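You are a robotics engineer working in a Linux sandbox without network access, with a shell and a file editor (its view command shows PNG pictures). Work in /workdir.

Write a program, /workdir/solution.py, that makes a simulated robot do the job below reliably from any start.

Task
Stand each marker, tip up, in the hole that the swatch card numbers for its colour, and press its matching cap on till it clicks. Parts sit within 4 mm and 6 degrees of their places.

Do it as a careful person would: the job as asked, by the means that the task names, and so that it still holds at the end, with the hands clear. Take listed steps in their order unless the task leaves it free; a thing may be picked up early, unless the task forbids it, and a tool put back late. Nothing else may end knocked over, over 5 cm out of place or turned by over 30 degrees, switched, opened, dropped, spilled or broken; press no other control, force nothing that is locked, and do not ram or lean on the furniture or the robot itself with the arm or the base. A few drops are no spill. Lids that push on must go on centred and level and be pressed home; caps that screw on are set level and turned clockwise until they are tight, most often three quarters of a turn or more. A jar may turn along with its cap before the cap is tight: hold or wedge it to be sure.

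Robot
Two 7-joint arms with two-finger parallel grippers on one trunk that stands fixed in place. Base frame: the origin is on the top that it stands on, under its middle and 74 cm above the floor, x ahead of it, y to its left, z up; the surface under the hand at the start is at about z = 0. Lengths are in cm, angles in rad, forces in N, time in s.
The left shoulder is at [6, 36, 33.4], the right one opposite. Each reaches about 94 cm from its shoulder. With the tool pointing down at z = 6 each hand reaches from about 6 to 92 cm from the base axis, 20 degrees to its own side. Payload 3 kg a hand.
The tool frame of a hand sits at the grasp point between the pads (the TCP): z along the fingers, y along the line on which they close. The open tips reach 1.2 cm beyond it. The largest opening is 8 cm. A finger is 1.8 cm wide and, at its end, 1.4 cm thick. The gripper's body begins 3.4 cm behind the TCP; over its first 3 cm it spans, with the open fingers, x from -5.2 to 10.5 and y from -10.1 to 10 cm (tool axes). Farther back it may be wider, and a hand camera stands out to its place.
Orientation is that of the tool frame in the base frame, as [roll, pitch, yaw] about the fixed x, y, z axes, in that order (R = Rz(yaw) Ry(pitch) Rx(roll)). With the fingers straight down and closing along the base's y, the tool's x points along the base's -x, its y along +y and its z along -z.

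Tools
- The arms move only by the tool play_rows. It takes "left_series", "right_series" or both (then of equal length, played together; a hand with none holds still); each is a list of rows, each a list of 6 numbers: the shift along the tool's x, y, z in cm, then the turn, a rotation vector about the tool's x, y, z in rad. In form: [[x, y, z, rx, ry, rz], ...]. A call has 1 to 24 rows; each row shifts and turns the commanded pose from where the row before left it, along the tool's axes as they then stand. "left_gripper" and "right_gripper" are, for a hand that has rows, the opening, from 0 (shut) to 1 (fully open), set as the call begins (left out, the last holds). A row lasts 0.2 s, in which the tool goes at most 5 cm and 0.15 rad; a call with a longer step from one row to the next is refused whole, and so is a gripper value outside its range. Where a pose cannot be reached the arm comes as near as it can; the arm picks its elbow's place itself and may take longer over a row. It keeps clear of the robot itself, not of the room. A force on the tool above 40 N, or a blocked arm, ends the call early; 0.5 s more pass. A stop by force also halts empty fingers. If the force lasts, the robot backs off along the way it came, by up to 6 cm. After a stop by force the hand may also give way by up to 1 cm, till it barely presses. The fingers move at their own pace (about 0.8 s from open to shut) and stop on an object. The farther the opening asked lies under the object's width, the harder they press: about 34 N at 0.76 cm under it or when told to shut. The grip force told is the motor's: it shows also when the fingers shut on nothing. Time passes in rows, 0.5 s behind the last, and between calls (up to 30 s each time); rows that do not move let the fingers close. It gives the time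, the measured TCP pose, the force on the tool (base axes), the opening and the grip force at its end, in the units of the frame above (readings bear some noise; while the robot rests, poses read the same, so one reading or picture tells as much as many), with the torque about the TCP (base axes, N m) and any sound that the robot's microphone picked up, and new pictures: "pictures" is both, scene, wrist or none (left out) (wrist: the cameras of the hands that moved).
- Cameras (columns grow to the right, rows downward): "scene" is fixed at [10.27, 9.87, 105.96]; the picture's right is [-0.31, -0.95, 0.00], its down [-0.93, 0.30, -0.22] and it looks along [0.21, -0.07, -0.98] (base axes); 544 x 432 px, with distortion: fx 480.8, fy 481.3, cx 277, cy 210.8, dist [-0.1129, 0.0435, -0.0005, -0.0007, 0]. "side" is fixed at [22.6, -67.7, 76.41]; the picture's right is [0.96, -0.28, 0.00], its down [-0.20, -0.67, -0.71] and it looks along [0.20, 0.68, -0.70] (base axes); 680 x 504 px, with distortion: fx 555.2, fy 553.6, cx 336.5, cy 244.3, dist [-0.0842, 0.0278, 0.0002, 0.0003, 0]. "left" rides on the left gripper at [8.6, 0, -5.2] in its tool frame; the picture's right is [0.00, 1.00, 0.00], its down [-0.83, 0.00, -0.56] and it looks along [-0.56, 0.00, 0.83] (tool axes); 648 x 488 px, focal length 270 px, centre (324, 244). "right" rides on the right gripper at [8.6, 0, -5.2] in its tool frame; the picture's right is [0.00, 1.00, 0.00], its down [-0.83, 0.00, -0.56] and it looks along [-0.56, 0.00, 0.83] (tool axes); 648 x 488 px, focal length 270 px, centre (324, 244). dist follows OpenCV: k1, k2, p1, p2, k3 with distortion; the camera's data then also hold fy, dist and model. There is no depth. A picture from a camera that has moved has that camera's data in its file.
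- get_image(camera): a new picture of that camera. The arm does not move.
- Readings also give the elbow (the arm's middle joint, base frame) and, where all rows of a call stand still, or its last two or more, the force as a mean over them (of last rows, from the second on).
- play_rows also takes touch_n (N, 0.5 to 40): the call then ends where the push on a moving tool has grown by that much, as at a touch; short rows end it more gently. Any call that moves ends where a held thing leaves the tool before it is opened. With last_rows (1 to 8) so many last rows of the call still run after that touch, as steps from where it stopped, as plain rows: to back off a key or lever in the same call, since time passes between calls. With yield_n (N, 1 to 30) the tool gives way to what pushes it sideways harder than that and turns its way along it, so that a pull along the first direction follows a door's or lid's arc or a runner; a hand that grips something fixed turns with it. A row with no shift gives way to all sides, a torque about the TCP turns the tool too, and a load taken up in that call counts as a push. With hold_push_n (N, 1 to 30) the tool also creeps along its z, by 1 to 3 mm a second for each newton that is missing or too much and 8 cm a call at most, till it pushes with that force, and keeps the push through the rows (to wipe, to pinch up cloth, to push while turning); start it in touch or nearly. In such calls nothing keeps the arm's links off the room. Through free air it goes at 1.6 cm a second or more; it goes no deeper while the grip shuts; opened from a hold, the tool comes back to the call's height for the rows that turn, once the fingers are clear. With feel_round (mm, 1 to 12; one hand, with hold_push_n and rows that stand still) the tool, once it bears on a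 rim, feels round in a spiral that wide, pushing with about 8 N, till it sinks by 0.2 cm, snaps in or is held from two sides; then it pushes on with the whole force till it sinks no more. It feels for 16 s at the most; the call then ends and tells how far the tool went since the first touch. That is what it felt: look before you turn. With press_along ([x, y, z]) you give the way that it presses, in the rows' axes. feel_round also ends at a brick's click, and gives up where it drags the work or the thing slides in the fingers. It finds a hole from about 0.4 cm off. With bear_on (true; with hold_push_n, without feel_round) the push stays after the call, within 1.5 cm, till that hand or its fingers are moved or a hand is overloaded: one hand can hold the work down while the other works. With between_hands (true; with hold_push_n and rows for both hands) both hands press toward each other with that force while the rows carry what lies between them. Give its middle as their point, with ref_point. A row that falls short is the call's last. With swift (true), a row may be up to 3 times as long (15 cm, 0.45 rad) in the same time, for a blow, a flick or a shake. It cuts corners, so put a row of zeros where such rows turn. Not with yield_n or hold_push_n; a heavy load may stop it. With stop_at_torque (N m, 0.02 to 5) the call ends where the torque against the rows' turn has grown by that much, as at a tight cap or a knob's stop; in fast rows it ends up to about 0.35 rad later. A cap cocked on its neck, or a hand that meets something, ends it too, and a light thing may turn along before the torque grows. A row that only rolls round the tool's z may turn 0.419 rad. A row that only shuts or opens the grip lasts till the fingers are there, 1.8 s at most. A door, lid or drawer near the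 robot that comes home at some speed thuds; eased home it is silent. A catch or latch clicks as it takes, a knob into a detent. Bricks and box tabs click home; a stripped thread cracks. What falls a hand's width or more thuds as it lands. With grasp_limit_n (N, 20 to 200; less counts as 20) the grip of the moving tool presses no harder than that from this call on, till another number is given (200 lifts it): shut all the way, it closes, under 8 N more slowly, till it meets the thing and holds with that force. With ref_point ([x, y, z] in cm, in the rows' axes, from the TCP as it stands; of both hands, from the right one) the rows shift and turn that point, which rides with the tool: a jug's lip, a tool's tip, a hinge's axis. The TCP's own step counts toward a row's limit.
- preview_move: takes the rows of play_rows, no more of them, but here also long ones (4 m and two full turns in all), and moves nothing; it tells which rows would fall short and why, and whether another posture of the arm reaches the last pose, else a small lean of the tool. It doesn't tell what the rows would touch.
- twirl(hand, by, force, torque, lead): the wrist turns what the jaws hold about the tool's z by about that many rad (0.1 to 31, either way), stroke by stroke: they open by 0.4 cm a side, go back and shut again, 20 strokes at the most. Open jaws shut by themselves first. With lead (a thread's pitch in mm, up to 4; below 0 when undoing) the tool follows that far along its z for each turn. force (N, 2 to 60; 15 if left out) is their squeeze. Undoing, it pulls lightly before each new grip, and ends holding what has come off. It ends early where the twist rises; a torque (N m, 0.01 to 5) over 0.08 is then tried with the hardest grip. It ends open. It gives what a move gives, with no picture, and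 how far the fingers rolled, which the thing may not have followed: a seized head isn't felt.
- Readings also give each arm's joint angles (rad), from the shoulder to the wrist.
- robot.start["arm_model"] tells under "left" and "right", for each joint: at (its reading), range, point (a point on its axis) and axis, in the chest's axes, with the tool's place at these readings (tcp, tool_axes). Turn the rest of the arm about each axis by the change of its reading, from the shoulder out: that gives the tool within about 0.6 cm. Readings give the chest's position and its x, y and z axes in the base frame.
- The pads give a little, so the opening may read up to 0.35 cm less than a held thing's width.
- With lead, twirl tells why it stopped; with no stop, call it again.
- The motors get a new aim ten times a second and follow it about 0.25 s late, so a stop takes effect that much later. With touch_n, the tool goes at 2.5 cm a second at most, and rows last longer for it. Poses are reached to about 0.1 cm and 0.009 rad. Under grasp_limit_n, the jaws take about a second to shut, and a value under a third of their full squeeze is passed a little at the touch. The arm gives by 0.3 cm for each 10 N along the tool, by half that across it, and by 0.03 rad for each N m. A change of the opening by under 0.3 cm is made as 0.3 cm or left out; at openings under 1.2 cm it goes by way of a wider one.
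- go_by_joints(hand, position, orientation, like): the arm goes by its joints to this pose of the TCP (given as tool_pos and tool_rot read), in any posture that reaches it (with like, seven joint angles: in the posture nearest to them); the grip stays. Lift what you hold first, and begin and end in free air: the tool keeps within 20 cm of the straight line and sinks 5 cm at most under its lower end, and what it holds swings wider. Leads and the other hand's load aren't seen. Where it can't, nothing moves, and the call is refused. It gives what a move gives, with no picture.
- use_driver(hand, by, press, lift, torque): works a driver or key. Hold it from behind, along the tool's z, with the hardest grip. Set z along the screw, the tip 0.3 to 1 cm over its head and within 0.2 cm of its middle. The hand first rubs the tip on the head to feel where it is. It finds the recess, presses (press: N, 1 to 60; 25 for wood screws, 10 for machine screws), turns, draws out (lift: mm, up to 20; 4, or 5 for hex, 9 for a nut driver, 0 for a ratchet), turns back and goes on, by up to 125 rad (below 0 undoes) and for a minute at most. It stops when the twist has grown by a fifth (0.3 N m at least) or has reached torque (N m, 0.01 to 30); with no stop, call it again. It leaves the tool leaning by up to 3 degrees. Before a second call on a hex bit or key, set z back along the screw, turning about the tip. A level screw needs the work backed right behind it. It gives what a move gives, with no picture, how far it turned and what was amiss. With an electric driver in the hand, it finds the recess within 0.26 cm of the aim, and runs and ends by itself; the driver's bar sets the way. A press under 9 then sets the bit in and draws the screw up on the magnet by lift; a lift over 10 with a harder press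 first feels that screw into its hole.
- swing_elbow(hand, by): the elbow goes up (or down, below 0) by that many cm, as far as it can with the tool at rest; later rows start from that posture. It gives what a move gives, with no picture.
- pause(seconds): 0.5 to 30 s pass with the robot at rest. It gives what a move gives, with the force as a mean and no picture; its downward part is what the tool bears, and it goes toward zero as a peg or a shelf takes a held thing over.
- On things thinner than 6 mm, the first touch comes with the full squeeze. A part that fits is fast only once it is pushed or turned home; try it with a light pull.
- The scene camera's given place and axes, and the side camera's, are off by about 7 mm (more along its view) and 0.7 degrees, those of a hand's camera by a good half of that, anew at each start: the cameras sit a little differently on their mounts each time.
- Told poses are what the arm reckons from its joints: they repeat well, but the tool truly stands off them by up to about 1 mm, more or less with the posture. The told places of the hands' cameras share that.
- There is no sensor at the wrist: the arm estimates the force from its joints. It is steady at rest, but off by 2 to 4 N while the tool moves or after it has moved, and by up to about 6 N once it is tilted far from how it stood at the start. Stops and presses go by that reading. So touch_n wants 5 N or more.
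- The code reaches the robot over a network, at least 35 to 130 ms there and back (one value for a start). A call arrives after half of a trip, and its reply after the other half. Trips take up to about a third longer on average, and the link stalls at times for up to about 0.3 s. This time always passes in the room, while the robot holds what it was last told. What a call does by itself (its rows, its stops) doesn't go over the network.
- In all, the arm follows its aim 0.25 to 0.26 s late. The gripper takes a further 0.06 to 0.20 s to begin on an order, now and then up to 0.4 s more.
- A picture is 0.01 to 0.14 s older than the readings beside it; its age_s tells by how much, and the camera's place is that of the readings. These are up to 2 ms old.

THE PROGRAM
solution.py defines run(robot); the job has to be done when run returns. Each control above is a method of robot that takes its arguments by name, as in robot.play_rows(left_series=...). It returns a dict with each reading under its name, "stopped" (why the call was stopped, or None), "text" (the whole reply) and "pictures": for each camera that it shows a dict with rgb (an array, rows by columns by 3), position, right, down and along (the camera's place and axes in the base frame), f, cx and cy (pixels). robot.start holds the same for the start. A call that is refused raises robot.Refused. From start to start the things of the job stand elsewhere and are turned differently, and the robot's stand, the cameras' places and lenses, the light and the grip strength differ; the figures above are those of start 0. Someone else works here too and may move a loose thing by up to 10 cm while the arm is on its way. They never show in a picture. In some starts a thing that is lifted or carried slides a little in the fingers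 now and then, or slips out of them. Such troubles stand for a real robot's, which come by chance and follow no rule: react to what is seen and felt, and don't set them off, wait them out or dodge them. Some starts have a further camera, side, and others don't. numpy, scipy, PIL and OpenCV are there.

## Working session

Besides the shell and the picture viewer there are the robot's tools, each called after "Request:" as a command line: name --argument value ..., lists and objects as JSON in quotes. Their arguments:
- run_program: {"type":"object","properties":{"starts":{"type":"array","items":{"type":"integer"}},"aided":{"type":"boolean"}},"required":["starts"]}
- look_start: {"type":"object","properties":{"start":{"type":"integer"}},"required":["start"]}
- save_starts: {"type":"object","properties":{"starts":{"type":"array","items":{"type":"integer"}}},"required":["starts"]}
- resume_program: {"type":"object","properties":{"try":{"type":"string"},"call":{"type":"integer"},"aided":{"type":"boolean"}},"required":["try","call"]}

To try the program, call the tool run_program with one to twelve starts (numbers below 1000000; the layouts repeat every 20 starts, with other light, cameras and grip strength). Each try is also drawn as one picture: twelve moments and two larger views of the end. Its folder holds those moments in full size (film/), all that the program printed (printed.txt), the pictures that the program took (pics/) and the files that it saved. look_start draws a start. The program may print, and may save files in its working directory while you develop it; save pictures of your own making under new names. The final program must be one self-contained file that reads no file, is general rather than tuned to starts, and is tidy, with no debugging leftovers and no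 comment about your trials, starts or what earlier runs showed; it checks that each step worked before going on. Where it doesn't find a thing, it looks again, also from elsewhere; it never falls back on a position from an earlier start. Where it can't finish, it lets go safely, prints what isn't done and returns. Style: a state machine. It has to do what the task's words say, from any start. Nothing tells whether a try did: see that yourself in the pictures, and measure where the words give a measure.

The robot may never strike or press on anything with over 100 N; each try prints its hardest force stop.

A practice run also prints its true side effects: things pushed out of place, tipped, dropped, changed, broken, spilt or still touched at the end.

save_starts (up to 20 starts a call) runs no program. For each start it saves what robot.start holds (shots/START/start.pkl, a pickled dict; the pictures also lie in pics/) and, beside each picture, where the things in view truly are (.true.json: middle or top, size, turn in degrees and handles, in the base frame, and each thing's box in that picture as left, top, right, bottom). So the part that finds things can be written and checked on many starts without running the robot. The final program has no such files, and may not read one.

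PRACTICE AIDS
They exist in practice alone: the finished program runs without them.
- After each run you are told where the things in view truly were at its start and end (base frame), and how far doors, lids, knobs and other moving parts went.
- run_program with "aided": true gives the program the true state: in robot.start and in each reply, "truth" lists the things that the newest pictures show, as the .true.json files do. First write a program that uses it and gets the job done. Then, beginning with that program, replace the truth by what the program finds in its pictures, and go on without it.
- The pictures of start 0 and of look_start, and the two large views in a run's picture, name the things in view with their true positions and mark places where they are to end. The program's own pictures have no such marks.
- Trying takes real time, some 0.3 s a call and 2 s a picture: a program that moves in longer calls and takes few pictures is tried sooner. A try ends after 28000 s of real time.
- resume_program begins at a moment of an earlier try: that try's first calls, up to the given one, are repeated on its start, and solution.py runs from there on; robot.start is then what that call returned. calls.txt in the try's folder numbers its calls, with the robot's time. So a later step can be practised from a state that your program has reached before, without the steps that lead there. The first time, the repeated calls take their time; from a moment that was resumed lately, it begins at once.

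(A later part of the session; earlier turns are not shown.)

```bash
cd /workdir && wc -l runs/009_*/trace.txt && head -150 runs/009_start20/trace.txt | cut -c1-190
```

```text
   391 runs/009_start20/trace.txt
   393 runs/009_start22/trace.txt
   258 runs/009_start23/trace.txt
   277 runs/009_start24/trace.txt
  1319 total
  50     0 SURVEY - -> CHOOSE unsure ['mred', 'mblue'] worst [32.19 -0.51  5.29] cpu 32
  50     0 CHOOSE mred -> SEARCH  cpu 0
  59     0 SEARCH mred -> CHOOSE sure True err [-0.09 -0.01  0.05] tilt 90/90 cpu 2
  59     0 CHOOSE mblue -> SEARCH  cpu 0
  71     0 SEARCH mblue -> CHOOSE sure True err [-0.05 -0.01  0.03] tilt 90/90 cpu 3
  71     0 CHOOSE mred -> APPROACH left (35.3,15.0,3.6 az180 t40) open 2.8 st 10.9  cpu 5
  80     0     fit_resting mred sup 0.94 moved [ 0.04 -0.   -0.01] err [-0.05 -0.02  0.04] tilt 90/90
  80     0 APPROACH mred -> PICK  cpu 0
  82   164     feel 6.0 free left [ 0.01  0.06 -0.08] F [-0.6 -1.9  2. ]  
  84   166 PICK mred -> CARRY w 1.21 click False cpu 0
  88     0     fit_held mred sup 0.93 dend [-0.07 -0.17  0.02] dang 0.9 err [-0.02 -0.02 -0.06] tilt 1/1
  88     0 CARRY mred -> STAND w 1.21 click False cpu 0
  90     0     fit_held mred sup 0.89 dend [-0.08 -0.04  0.18] dang 1.0 err [ 0.01  0.01 -0.19] tilt 1/1
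  92   182     feel 6.0 touch left [-0.07 -0.06  0.83] F [2.3 0.3 2. ]  stopped in row 16 (left hand): the force on the tool changed by as much as was asked; the commanded pose now lies on t
  94   185 STAND mred -> CONFIRM w 2.22 click False cpu 0
  95     0     fit_standing mred sup 0.68 end [29.68  1.91  1.62] top [29.63  1.87 15.92] err [-0.14 -0.01 -0.13] tilt 0/0
  95     0 CONFIRM mred -> CHOOSE  cpu 0
  95     0 CHOOSE morange -> APPROACH right (35.3,-20.5,3.5 az180 t33) open 2.8 st 10.9  cpu 0
 103     0     fit_resting morange sup 0.96 moved [ 0.03 -0.04 -0.01] err [-0.1  -0.03 -0.01] tilt 90/90
 103     0 APPROACH morange -> PICK  cpu 0
 105   203     feel 6.0 free left [-0.01  0.04 -0.04] F [ 2.7 -0.5  1.2]  
 107   206 PICK morange -> CARRY w 1.21 click False cpu 0
 112     0     fit_held morange sup 0.87 dend [-0.   -0.04  0.07] dang 0.4 err [-0.03  0.03 -0.13] tilt 0/0
 112     0 CARRY morange -> STAND w 1.21 click False cpu 0
 114     0     fit_held morange sup 0.92 dend [-0.02  0.01  0.02] dang 0.1 err [-0.04  0.02 -0.12] tilt 0/0
 116   224     feel 6.0 touch left [0.02 0.05 0.28] F [ 2.6 -0.2 -0.1]  stopped in row 17 (right hand): the force on the tool changed by as much as was asked; the commanded pose now lies on 
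 118   227 STAND morange -> CONFIRM w 2.22 click False cpu 0
 119     0     fit_standing morange sup 0.98 end [29.68  6.67  1.59] top [29.63  6.64 15.89] err [-0.14  0.05 -0.16] tilt 0/0
 119     0 CONFIRM morange -> CHOOSE  cpu 0
 119     0 CHOOSE mviolet -> APPROACH left (32.6,24.0,3.3 az180 t39) open 2.8 st 8.3  cpu 0
 127     0     fit_resting mviolet sup 0.80 moved [0.05 0.01 0.  ] err [-0.07 -0.03  0.03] tilt 89/90
 127     0 APPROACH mviolet -> PICK  cpu 0
 129   246     feel 6.0 free left [-0.02 -0.05 -0.04] F [ 0.1 -1.9  2. ]  
 131   249 PICK mviolet -> CARRY w 1.25 click False cpu 0
 136     0     fit_held mviolet sup 0.07 dend [ 0.03  0.16 -0.03] dang 1.3 err [ 0.01  0.   -0.07] tilt 1/0
 136     0 CARRY mviolet -> STAND w 1.25 click False cpu 0
 138     0     fit_held mviolet sup 0.07 dend [ 0.04  0.13 -0.04] dang 1.1 err [ 0.06 -0.04 -0.12] tilt 1/0
 140   266     feel 6.0 touch left [ 0.07 -0.07  0.25] F [ 1.4 -0.6  1. ]  stopped in row 17 (left hand): the force on the tool changed by as much as was asked; the commanded pose now lies o
 142   269 STAND mviolet -> CONFIRM w 2.24 click False cpu 0
 143     0     fit_standing mviolet sup 0.20 end [29.69 -7.73  1.66] top [29.5  -7.66 15.96] err [-0.2   0.01 -0.09] tilt 1/0
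 143     0 CONFIRM mviolet -> SEARCH  cpu 0
 190   355 SEARCH mviolet INTERRUPTED [(None, '(40.0,46.0,36.0 az110 t0)', 7.99), (None, '(18.4,15.4,32.8 az215 t8)', 7.99)] self.travel(arm, pose, FULL_OPENING)
 190   355 RECOVER mviolet -> CHOOSE  cpu 0
 190   355 CHOOSE mviolet -> SEARCH  cpu 0
 235   436 SEARCH mviolet INTERRUPTED [(None, '(40.0,46.0,36.0 az110 t0)', 7.99), (None, '(18.4,15.5,32.7 az215 t8)', 7.99)] self.travel(arm, pose, FULL_OPENING)
 235   436 RECOVER mviolet -> CHOOSE  cpu 0
 235   436 CHOOSE mviolet -> SEARCH  cpu 0
 281   517 SEARCH mviolet INTERRUPTED [(None, '(40.0,46.0,36.0 az110 t0)', 7.99), (None, '(18.4,15.1,32.7 az215 t8)', 7.99)] self.travel(arm, pose, FULL_OPENING)
 281   517 RECOVER mviolet -> CHOOSE  cpu 0
 281   517 CHOOSE mviolet -> SEARCH  cpu 0
 326   597 SEARCH mviolet INTERRUPTED [(None, '(40.0,46.0,36.0 az110 t0)', 7.99), (None, '(18.3,15.3,32.7 az215 t8)', 7.99)] self.travel(arm, pose, FULL_OPENING)
 326   597 RECOVER mviolet -> CHOOSE  cpu 0
 326   597 CHOOSE mviolet -> SEARCH  cpu 0
 370   677 SEARCH mviolet INTERRUPTED [(None, '(40.0,46.0,36.0 az110 t0)', 7.99), (None, '(18.4,15.5,32.7 az215 t8)', 7.99)] self.travel(arm, pose, FULL_OPENING)
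 370   677 RECOVER mviolet -> CHOOSE  cpu 0
 370   677 CHOOSE cyellow -> SEARCH  cpu 0
 376     0 SEARCH cyellow -> CHOOSE sure True err [-0.   -0.05  0.04] tilt 86/90 cpu 4
 376     0 CHOOSE mpink -> APPROACH right (32.7,-29.5,3.2 az180 t40) open 2.8 st 8.3  cpu 0
 379     0     fit_resting mpink sup 0.82 moved [ 0.02 -0.02 -0.  ] err [ 0.01 -0.02 -0.06] tilt 90/90
 379     0 APPROACH mpink -> PICK  cpu 0
 381   697     feel 6.0 free left [-0.01 -0.03  0.05] F [ 2.7 -0.3  0. ]  
 383   700 PICK mpink -> CARRY w 1.25 click False cpu 0
 389     0     fit_held mpink sup 0.14 dend [-0.04  0.06  0.04] dang 0.5 err [-0.05  0.   -0.11] tilt 1/1
 389     0 CARRY mpink -> STAND w 1.25 click False cpu 0
 391     0     fit_held mpink sup 0.14 dend [-0.01  0.13  0.02] dang 0.9 err [-0.03 -0.02 -0.05] tilt 1/1
 393   719     feel 6.0 touch left [ 0.   -0.02  0.93] F [ 2.4 -0.7 -0.1]  stopped in row 16 (right hand): the force on the tool changed by as much as was asked; the commanded pose now lies 
 395   722 STAND mpink -> CONFIRM w 2.24 click False cpu 0
 396     0     fit_standing mpink sup 0.11 end [29.69 -2.92  1.78] top [29.66 -2.85 16.08] err [-0.03  0.02  0.03] tilt 0/1
 396     0 CONFIRM mpink -> SEARCH  cpu 0
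 443   811 SEARCH mpink INTERRUPTED [(None, '(40.0,46.0,36.0 az110 t0)', 7.99), (None, '(18.4,15.5,32.8 az215 t8)', 7.99)] self.travel(arm, pose, FULL_OPENING)
 443   811 RECOVER mpink -> CHOOSE  cpu 0
 443   811 CHOOSE mpink -> SEARCH  cpu 0
 486   890 SEARCH mpink INTERRUPTED [(None, '(40.0,46.0,36.0 az110 t0)', 7.99), (None, '(18.4,15.5,32.7 az215 t8)', 7.99)] self.travel(arm, pose, FULL_OPENING)
 486   890 RECOVER mpink -> CHOOSE  cpu 0
 486   890 CHOOSE mpink -> SEARCH  cpu 0
 528   968 SEARCH mpink INTERRUPTED [(None, '(40.0,46.0,36.0 az110 t0)', 7.99), (None, '(18.4,15.4,32.7 az215 t8)', 7.99)] self.travel(arm, pose, FULL_OPENING)
 528   968 RECOVER mpink -> CHOOSE  cpu 0
 528   968 CHOOSE mpink -> SEARCH  cpu 0
 571  1048 SEARCH mpink INTERRUPTED [(None, '(40.0,46.0,36.0 az110 t0)', 7.99), (None, '(18.4,15.5,32.7 az215 t8)', 7.99)] self.travel(arm, pose, FULL_OPENING)
 571  1048 RECOVER mpink -> CHOOSE  cpu 0
 571  1048 CHOOSE mpink -> SEARCH  cpu 0
 614  1126 SEARCH mpink INTERRUPTED [(None, '(40.0,46.0,36.0 az110 t0)', 7.99), (None, '(18.4,15.5,32.8 az215 t8)', 7.99)] self.travel(arm, pose, FULL_OPENING)
 614  1126 RECOVER mpink -> CHOOSE  cpu 0
 614  1126 CHOOSE cteal -> SEARCH  cpu 0
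 620     0 SEARCH cteal -> CHOOSE sure True err [-0.   -0.07 -0.06] tilt 87/90 cpu 3
 620     0 CHOOSE corange -> APPROACH left (42.2,22.3,3.1 az89 t41) open 2.9 st 2.8  cpu 1
 629     0     fit_resting corange sup 0.89 moved [ 0.01 -0.01 -0.  ] err [-0.   -0.06  0.44] tilt 74/90
 629     0 APPROACH corange -> PICK  cpu 0
 631  1158     feel 6.0 free left [ 0.01  0.02 -0.02] F [-0.1  0.7  1.6]  
 633  1161 PICK corange -> CARRY w 1.28 click False cpu 0
 638     0     fit_held corange sup 0.58 dend [ 0.    0.05 -0.04] dang 1.8 err [ 0.37 -0.02 -0.08] tilt 2/17
 638     0 CARRY corange -> PRESS w 1.28 click False cpu 0
 640     0     fit_held corange sup 0.68 dend [ 0.    0.03 -0.01] dang 0.9 err [ 0.44 -0.   -0.1 ] tilt 3/18
 640     0     fit_standing morange sup 0.88 end [29.68  6.7   1.6 ] top [29.74  6.68 15.9 ] err [-0.09  0.09 -0.15] tilt 0/0
 642  1175     feel 6.0 free left [ 0.02 -0.03 -0.01] F [ 0.9 -2.5  0. ]  
 643  1176     feel 6.0 free left [-0.05  0.01  0.02] F [ 1.3 -3.3  1. ]  
 644  1181     feel 20 free left [-0.05 -0.1   0.11] F [-0.6 -1.5 10.4]  
 645  1182     feel 33 free left [-0.05 -0.09  0.1 ] F [-0.7 -1.4 10.2]  
 647  1185 PRESS corange -> CONFIRM w 2.29 click False cpu 0
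 648     0     fit_standing corange sup 0.16 end [29.74  6.32 12.66] top [29.76  6.17 17.26] err [12.25  0.34 14.26] tilt 2/90
 648     0 CONFIRM corange -> SEARCH  cpu 0
 665     0 SEARCH corange -> CHOOSE sure True err [ 0.13  0.01 -0.13] tilt 77/90 cpu 5
 665     0 CHOOSE cviolet -> SEARCH  cpu 0
 677     0 SEARCH cviolet -> CHOOSE sure True err [-0.05  0.01  0.09] tilt 88/90 cpu 3
 677     0 CHOOSE cgreen -> SEARCH  cpu 0
 682     0 SEARCH cgreen -> CHOOSE sure True err [ 0.13  0.11 -0.32] tilt 61/90 cpu 2
 682     0 CHOOSE cblue -> SEARCH  cpu 0
 691     0 SEARCH cblue -> CHOOSE sure True err [-0.07  0.02  0.06] tilt 86/90 cpu 2
 691     0 CHOOSE cgreen -> SEARCH  cpu 0
 701     0 SEARCH cgreen -> CHOOSE sure True err [-0.02  0.03  0.02] tilt 85/90 cpu 3
 701     0 CHOOSE corange -> APPROACH right (17.8,5.9,1.4 az182 t-2) open 2.5 st 2.3 RELAY cpu 2
 707     0     fit_resting corange sup 0.85 moved [0.29 0.05 0.  ] err [ 0.43  0.04 -0.13] tilt 77/90
 707     0 APPROACH corange -> PICK  cpu 0
 709  1299     feel 6.0 free left [-0.07 -0.01 -0.02] F [ 0.7 -0.6 -1.3]  
 711  1302 PICK corange -> LAY_DOWN w 1.30 click False cpu 0
 719  1317     feel 6.0 touch left [ 0.01 -0.06  0.44] F [ 2.1 -1.5 -2.5]  stopped in row 8 (right hand): the force on the tool changed by as much as was asked; the commanded pose now lies o
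 721  1320 LAY_DOWN corange -> CHOOSE w 2.40 click False cpu 1
 721  1320 CHOOSE corange -> SEARCH  cpu 0
 728     0 SEARCH corange -> CHOOSE sure True err [-0.09 -0.02  0.38] tilt 72/90 cpu 3
 728     0 CHOOSE corange -> APPROACH right (39.8,-29.7,2.7 az266 t43) open 2.5 st 3.3  cpu 2
 731     0     fit_resting corange sup 0.89 moved [ 0.02  0.08 -0.  ] err [-0.02  0.06  0.38] tilt 72/90
 731     0 APPROACH corange -> PICK  cpu 0
 733  1344     feel 6.0 free left [-0.01 -0.02  0.05] F [ 0.9 -1.1 -1.6]  
 735  1347 PICK corange -> CARRY w 1.32 click False cpu 0
 738     0     fit_held corange sup 0.55 dend [-0.04 -0.11  0.02] dang 2.0 err [ 0.41  0.03 -0.07] tilt 2/18
 738     0 CARRY corange -> PRESS w 1.32 click False cpu 0
 740     0     fit_held corange sup 0.59 dend [ 0.05 -0.   -0.13] dang 3.2 err [ 0.44  0.09 -0.1 ] tilt 3/18
 740     0     fit_standing morange sup 0.71 end [29.68  6.68  1.53] top [30.05  7.21 15.81] err [-0.33  0.04 -0.23] tilt 3/5
 742  1359     feel 6.0 free left [-0.01 -0.04 -0.  ] F [ 3.2 -2.  -0.6]  
 743  1361     feel 6.0 free left [-0.07 -0.04  0.  ] F [ 4.5  1.4 -1.5]  
 744  1365     feel 20 free left [-0.02  0.    0.  ] F [-0.5 -1.5  2.4]  
 745  1366     feel 33 free left [-0.02  0.    0.  ] F [-0.4 -1.5  2.3]  
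 747  1370 PRESS corange -> CONFIRM w 2.42 click False cpu 0
 748     0     fit_standing corange sup 0.15 end [29.73  6.27 12.64] top [29.75  6.09 17.24] err [ 2.24 -0.42  7.34] tilt 2/0
 748     0 CONFIRM corange -> SEARCH  cpu 0
 789  1447 SEARCH corange INTERRUPTED [(None, '(40.0,46.0,36.0 az110 t0)', 8.01), (None, '(18.5,15.6,32.7 az215 t8)', 7.94)] self.travel(arm, pose, FULL_OPENING)
 789  1447 RECOVER corange -> CHOOSE  cpu 0
 789  1447 CHOOSE corange -> SEARCH  cpu 0
 841  1541 SEARCH corange INTERRUPTED [(None, '(40.0,46.0,36.0 az110 t0)', 8.01), (None, '(18.4,15.4,32.8 az215 t8)', 7.94)] self.travel(arm, pose, FULL_OPENING)
 841  1541 RECOVER corange -> CHOOSE  cpu 0
 841  1541 CHOOSE corange -> SEARCH  cpu 0
 888  1621 SEARCH corange INTERRUPTED [(None, '(40.0,46.0,36.0 az110 t-0)', 8.01), (None, '(18.4,15.3,32.7 az215 t8)', 7.94)] self.travel(arm, pose, FULL_OPENING)
 888  1621 RECOVER corange -> CHOOSE  cpu 0
 888  1621 CHOOSE cyellow -> SEARCH  cpu 0
 894     0 SEARCH cyellow -> CHOOSE sure True err [ 0.01 -0.04  0.05] tilt 86/90 cpu 4
 894     0 CHOOSE cred -> APPROACH right (44.5,12.6,2.8 az315 t-13) open 2.5 st 1.2 RELAY cpu 3
 898     0     fit_resting cred sup 0.85 moved [ 0.11 -0.08 -0.  ] err [ 0.09 -0.13  0.07] tilt 88/90
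 898     0 APPROACH cred -> PICK  cpu 0
 900  1648     feel 6.0 free left [ 0.03  0.02 -0.1 ] F [ 1.4 -0.4  0.7]  
 902  1651 PICK cred -> LAY_DOWN w 1.30 click False cpu 0
```

```bash
cd /workdir && cat dev/o1.txt; grep -h -B7 -A3 'PRESS.*click True' runs/009_start2[234]/trace.txt | cut -c1-170 | head -90
```

```text
104 [-0.03  0.01 -0.02  0.   -0.11  0.  ] [0.05 0.04 0.02 0.02 1.32 0.  ]
16 [ 0.05  0.03  0.   -0.    0.02  1.  ] [0.05 0.03 0.02 0.02 0.13 0.  ]
 844  1448     feel 6.0 touch left [-0.01 -0.04  0.36] F [-0.5 -1.2  3.4]  stopped in row 8 (left hand): the force on the tool changed by as much as was asked; the comman
 846     0     fit_held corange sup 0.92 dend [ 0.01 -0.02 -0.01] dang 0.6 err [ 0.09  0.05 -0.11] tilt 1/0
 848     0     fit_held corange sup 0.92 dend [ 0.    0.   -0.02] dang 0.4 err [ 0.08  0.04 -0.08] tilt 1/1
 848     0     fit_standing morange sup 0.97 end [24.6   6.71  1.55] top [24.69  6.75 15.85] err [-0.15  0.03 -0.2 ] tilt 0/0
 850  1454     feel 6.0 free left [-0.03  0.01 -0.02] F [-1.5 -1.1  2.3]  
 851  1456     feel 6.0 free left [0.07 0.07 0.04] F [-1.4 -1.7  3.2]  
 852  1461     feel 20 free left [ 0.16 -0.08  0.65] F [-0.4 -1.2 21.5] click 
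 854  1464 PRESS corange -> CONFIRM w 2.38 click True cpu 0
 855     0     fit_standing corange sup 0.98 end [24.8   6.68 12.42] top [24.89  6.67 17.02] err [ 0.05 -0.03 -0.08] tilt 1/0
 855     0 CONFIRM corange -> CHOOSE  cpu 0
 855     0 CHOOSE cred -> APPROACH left (45.8,29.9,2.7 az-7 t2) open 2.5 st 2.3 RELAY cpu 0
--
 957     0 SEARCH cblue -> CHOOSE sure True err [-0.2  -0.    0.22] tilt 79/90 cpu 2
 957     0 CHOOSE cred -> APPROACH left (38.4,0.7,2.7 az179 t35) open 2.5 st 3.3  cpu 2
 960     0     fit_resting cred sup 0.96 moved [0.01 0.02 0.  ] err [-0.07  0.04 -0.02] tilt 87/90
 960     0 APPROACH cred -> PICK  cpu 0
 962  1661     feel 6.0 free left [-0.    0.01 -0.01] F [-0.4 -1.4  1.3] click 
 964  1664 PICK cred -> CARRY w 1.30 click True cpu 0
 970     0     fit_held cred sup 0.81 dend [ 0.04  0.1  -0.1 ] dang 2.8 err [-0.08 -0.06  0.02] tilt 3/2
 970     0 CARRY cred -> PRESS w 1.30 click True cpu 0
 972     0     fit_held cred sup 0.66 dend [ 0.05  0.12 -0.08] dang 2.7 err [-0.01 -0.1  -0.06] tilt 5/5
 972     0     fit_standing mred sup 0.78 end [24.62  1.91  1.54] top [24.67  1.93 15.84] err [-0.16  0.02 -0.21] tilt 0/0
 974  1680     feel 6.0 touch left [-0.07 -0.04  0.49] F [-0.4 -1.1  3.8]  stopped in row 8 (left hand): the force on the tool changed by as much as was asked; the comman
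--
1056  1818     feel 6.0 touch left [ 0.01 -0.11  0.49] F [0.  0.  2.8]  stopped in row 8 (left hand): the force on the tool changed by as much as was asked; the commanded
1058     0     fit_held cred sup 0.63 dend [ 0.02 -0.02  0.02] dang 0.5 err [-0.05 -0.03  0.  ] tilt 5/4
1060     0     fit_held cred sup 0.86 dend [ 0.01 -0.15  0.04] dang 2.9 err [-0.07 -0.    0.  ] tilt 2/4
1060     0     fit_standing mred sup 0.86 end [24.62  1.9   1.52] top [24.65  1.92 15.82] err [-0.16  0.01 -0.23] tilt 0/0
1062  1825     feel 6.0 free left [-0.   -0.01  0.01] F [-0.4 -1.3  4.5]  
1063  1826     feel 6.0 free left [-0.02  0.02 -0.  ] F [-0.4 -1.3  2.7]  
1064  1829     feel 20 touch left [ 0.14 -0.03  1.96] F [ 0.2 -2.9  4.8] click stopped in row 10 (left hand): the force on the tool changed by as much as was asked; the c
1066  1831 PRESS cred -> CONFIRM w 2.38 click True cpu 0
1067     0     fit_standing cred sup 1.00 end [24.68  1.94 12.41] top [24.71  1.96 17.01] err [-0.    0.05 -0.09] tilt 0/0
1067     0 CONFIRM cred -> CHOOSE  cpu 0
1067     0 CHOOSE mblue -> APPROACH right (30.1,-15.7,3.7 az180 t40) open 2.8 st 10.9  cpu 0
--
1668  2854 RECOVER cyellow -> CHOOSE  cpu 0
1668  2854 CHOOSE cyellow -> APPROACH left (34.6,-17.1,3.0 az89 t19) open 2.5 st 3.3  cpu 0
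1671     0     fit_resting cyellow sup 0.79 moved [-0.11  0.02 -0.  ] err [-0.15 -0.04  0.21] tilt 84/90
1671     0 APPROACH cyellow -> PICK  cpu 0
1673  2861     feel 6.0 free left [-0.01 -0.08  0.05] F [-1.1 -4.4  3.9] click 
1675  2863 PICK cyellow -> CARRY w 1.26 click True cpu 0
1680     0     fit_held cyellow sup 0.58 dend [-0.03 -0.05 -0.  ] dang 0.8 err [ 0.19 -0.01  0.14] tilt 1/6
1680     0 CARRY cyellow -> PRESS w 1.26 click True cpu 0
1682     0     fit_held cyellow sup 0.85 dend [0.19 0.   0.12] dang 0.5 err [ 0.13 -0.03 -0.06] tilt 1/6
1682     0     fit_standing myellow sup 0.94 end [29.66 -7.68  1.52] top [29.66 -7.69 15.82] err [-0.14  0.01 -0.23] tilt 0/0
1684  2876     feel 6.0 free left [0.07 0.   0.01] F [ 0.8 -1.7  3.5]  
1685  2878     feel 6.0 touch left [ 0.05 -0.04  0.32] F [ 0.  -2.   4.3]  stopped in row 5 (left hand): the force on the tool changed by as much as was asked; the comman
1686  2883     feel 20 free left [ 0.15 -0.13  0.62] F [ 0.7 -1.5 22.8] click 
1688  2887 PRESS cyellow -> CONFIRM w 2.34 click True cpu 0
1689     0     fit_standing cyellow sup 0.91 end [29.73 -7.74 12.4 ] top [29.75 -7.76 17.  ] err [-0.06 -0.05 -0.1 ] tilt 0/0
1689     0 CONFIRM cyellow -> CHOOSE  cpu 0
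1689     0 CHOOSE cteal -> APPROACH right (41.9,-15.6,2.4 az145 t5) open 3.2 st 3.4 RELAY cpu 6
--
1750  2993     feel 6.0 touch left [-0.04  0.06  0.45] F [-0.4 -1.5 -1.4]  stopped in row 8 (right hand): the force on the tool changed by as much as was asked; the comma
1752     0     fit_held cteal sup 0.72 dend [-0.02  0.01  0.02] dang 0.5 err [-0.08  0.04 -0.09] tilt 1/5
1754     0     fit_held cteal sup 0.82 dend [-0.03 -0.02  0.04] dang 1.1 err [-0.12  0.02 -0.09] tilt 1/5
1754     0     fit_standing mteal sup 0.75 end [29.6   6.72  1.52] top [29.62  6.76 15.82] err [-0.09  0.04 -0.23] tilt 0/0
1756  3000     feel 6.0 free left [ 0.02 -0.02  0.  ] F [ 0.7 -0.7 -1.5]  
1757  3002     feel 6.0 free left [-0.04 -0.04  0.02] F [ 0.3 -1.1 -3. ]  
1758  3005     feel 20 touch left [0.1  0.12 1.91] F [-0.3 -2.9 -1.3] click stopped in row 11 (right hand): the force on the tool changed by as much as was asked; the com
1760  3007 PRESS cteal -> CONFIRM w 2.38 click True cpu 1
1761     0     fit_standing cteal sup 0.79 end [29.6   6.68 12.43] top [29.59  6.67 17.03] err [-0.11  0.07 -0.07] tilt 0/0
1761     0 CONFIRM cteal -> CHOOSE  cpu 0
1761     0 CHOOSE cblue -> APPROACH left (34.3,11.8,3.2 az263 t30) open 2.5 st 1.1 RELAY cpu 1
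--
1842     0 SEARCH cblue -> CHOOSE sure True err [-0.07  0.01 -0.13] tilt 87/90 cpu 2
1842     0 CHOOSE cblue -> APPROACH left (36.8,12.7,2.7 az180 t41) open 2.5 st 3.3  cpu 0
1845     0     fit_resting cblue sup 0.96 moved [-0.06 -0.02  0.  ] err [-0.13 -0.01 -0.13] tilt 87/90
1845     0 APPROACH cblue -> PICK  cpu 0
1847  3167     feel 6.0 free left [ 0.07 -0.   -0.01] F [ 0.8 -3.1  4.7] click 
1849  3169 PICK cblue -> CARRY w 1.30 click True cpu 0
1854     0     fit_held cblue sup 0.83 dend [-0.03 -0.05  0.04] dang 1.7 err [-0.18 -0.05 -0.04] tilt 2/3
1854     0 CARRY cblue -> PRESS w 1.30 click True cpu 0
1856     0     fit_held cblue sup 0.98 dend [ 0.01  0.14 -0.03] dang 2.4 err [-0.09 -0.09 -0.02] tilt 2/1
1856     0     fit_standing mblue sup 0.63 end [29.62  1.91  1.54] top [29.75  1.85 15.84] err [-0.11 -0.02 -0.21] tilt 1/0
1858  3185     feel 6.0 free left [ 0.06 -0.03  0.02] F [-0.9 -1.2  5.2]  
1859  3186     feel 6.0 free left [ 0.03 -0.02 -0.03] F [-0.4 -2.4  4.1]  
1860  3189     feel 20 touch left [ 0.09 -0.08  1.93] F [ 2.3 -1.3  5.9] click stopped in row 11 (left hand): the force on the tool changed by as much as was asked; the c
1862  3191 PRESS cblue -> CONFIRM w 2.30 click True cpu 0
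1863     0     fit_standing cblue sup 0.91 end [29.76  1.86 12.46] top [29.82  1.83 17.06] err [ 0.09 -0.06 -0.04] tilt 1/0
1863     0 CONFIRM cblue -> CHOOSE  cpu 0
1863     0 CHOOSE cgreen -> REVIEW  cpu 0
--
 793  1428     feel 6.0 touch left [ 0.01 -0.05  0.5 ] F [0.1 2.9 3.2]  stopped in row 8 (left hand): the force on the tool changed by as much as was asked; the commanded
 795     0     fit_held corange sup 0.89 dend [ 0.02 -0.04 -0.02] dang 0.9 err [ 0.02 -0.02 -0.05] tilt 0/1
 797     0     fit_held corange sup 0.85 dend [-0.01  0.04 -0.01] dang 0.8 err [ 0.02 -0.   -0.12] tilt 1/1
 797     0     fit_standing morange sup 0.95 end [29.65 11.69  1.53] top [29.73 11.67 15.83] err [-0.11 -0.02 -0.22] tilt 0/0
 799  1435     feel 6.0 free left [ 0.    0.01 -0.03] F [0.8 1.6 2.9]  
 800  1436     feel 6.0 free left [-0.02  0.02 -0.03] F [2.  2.3 2.8]  
```

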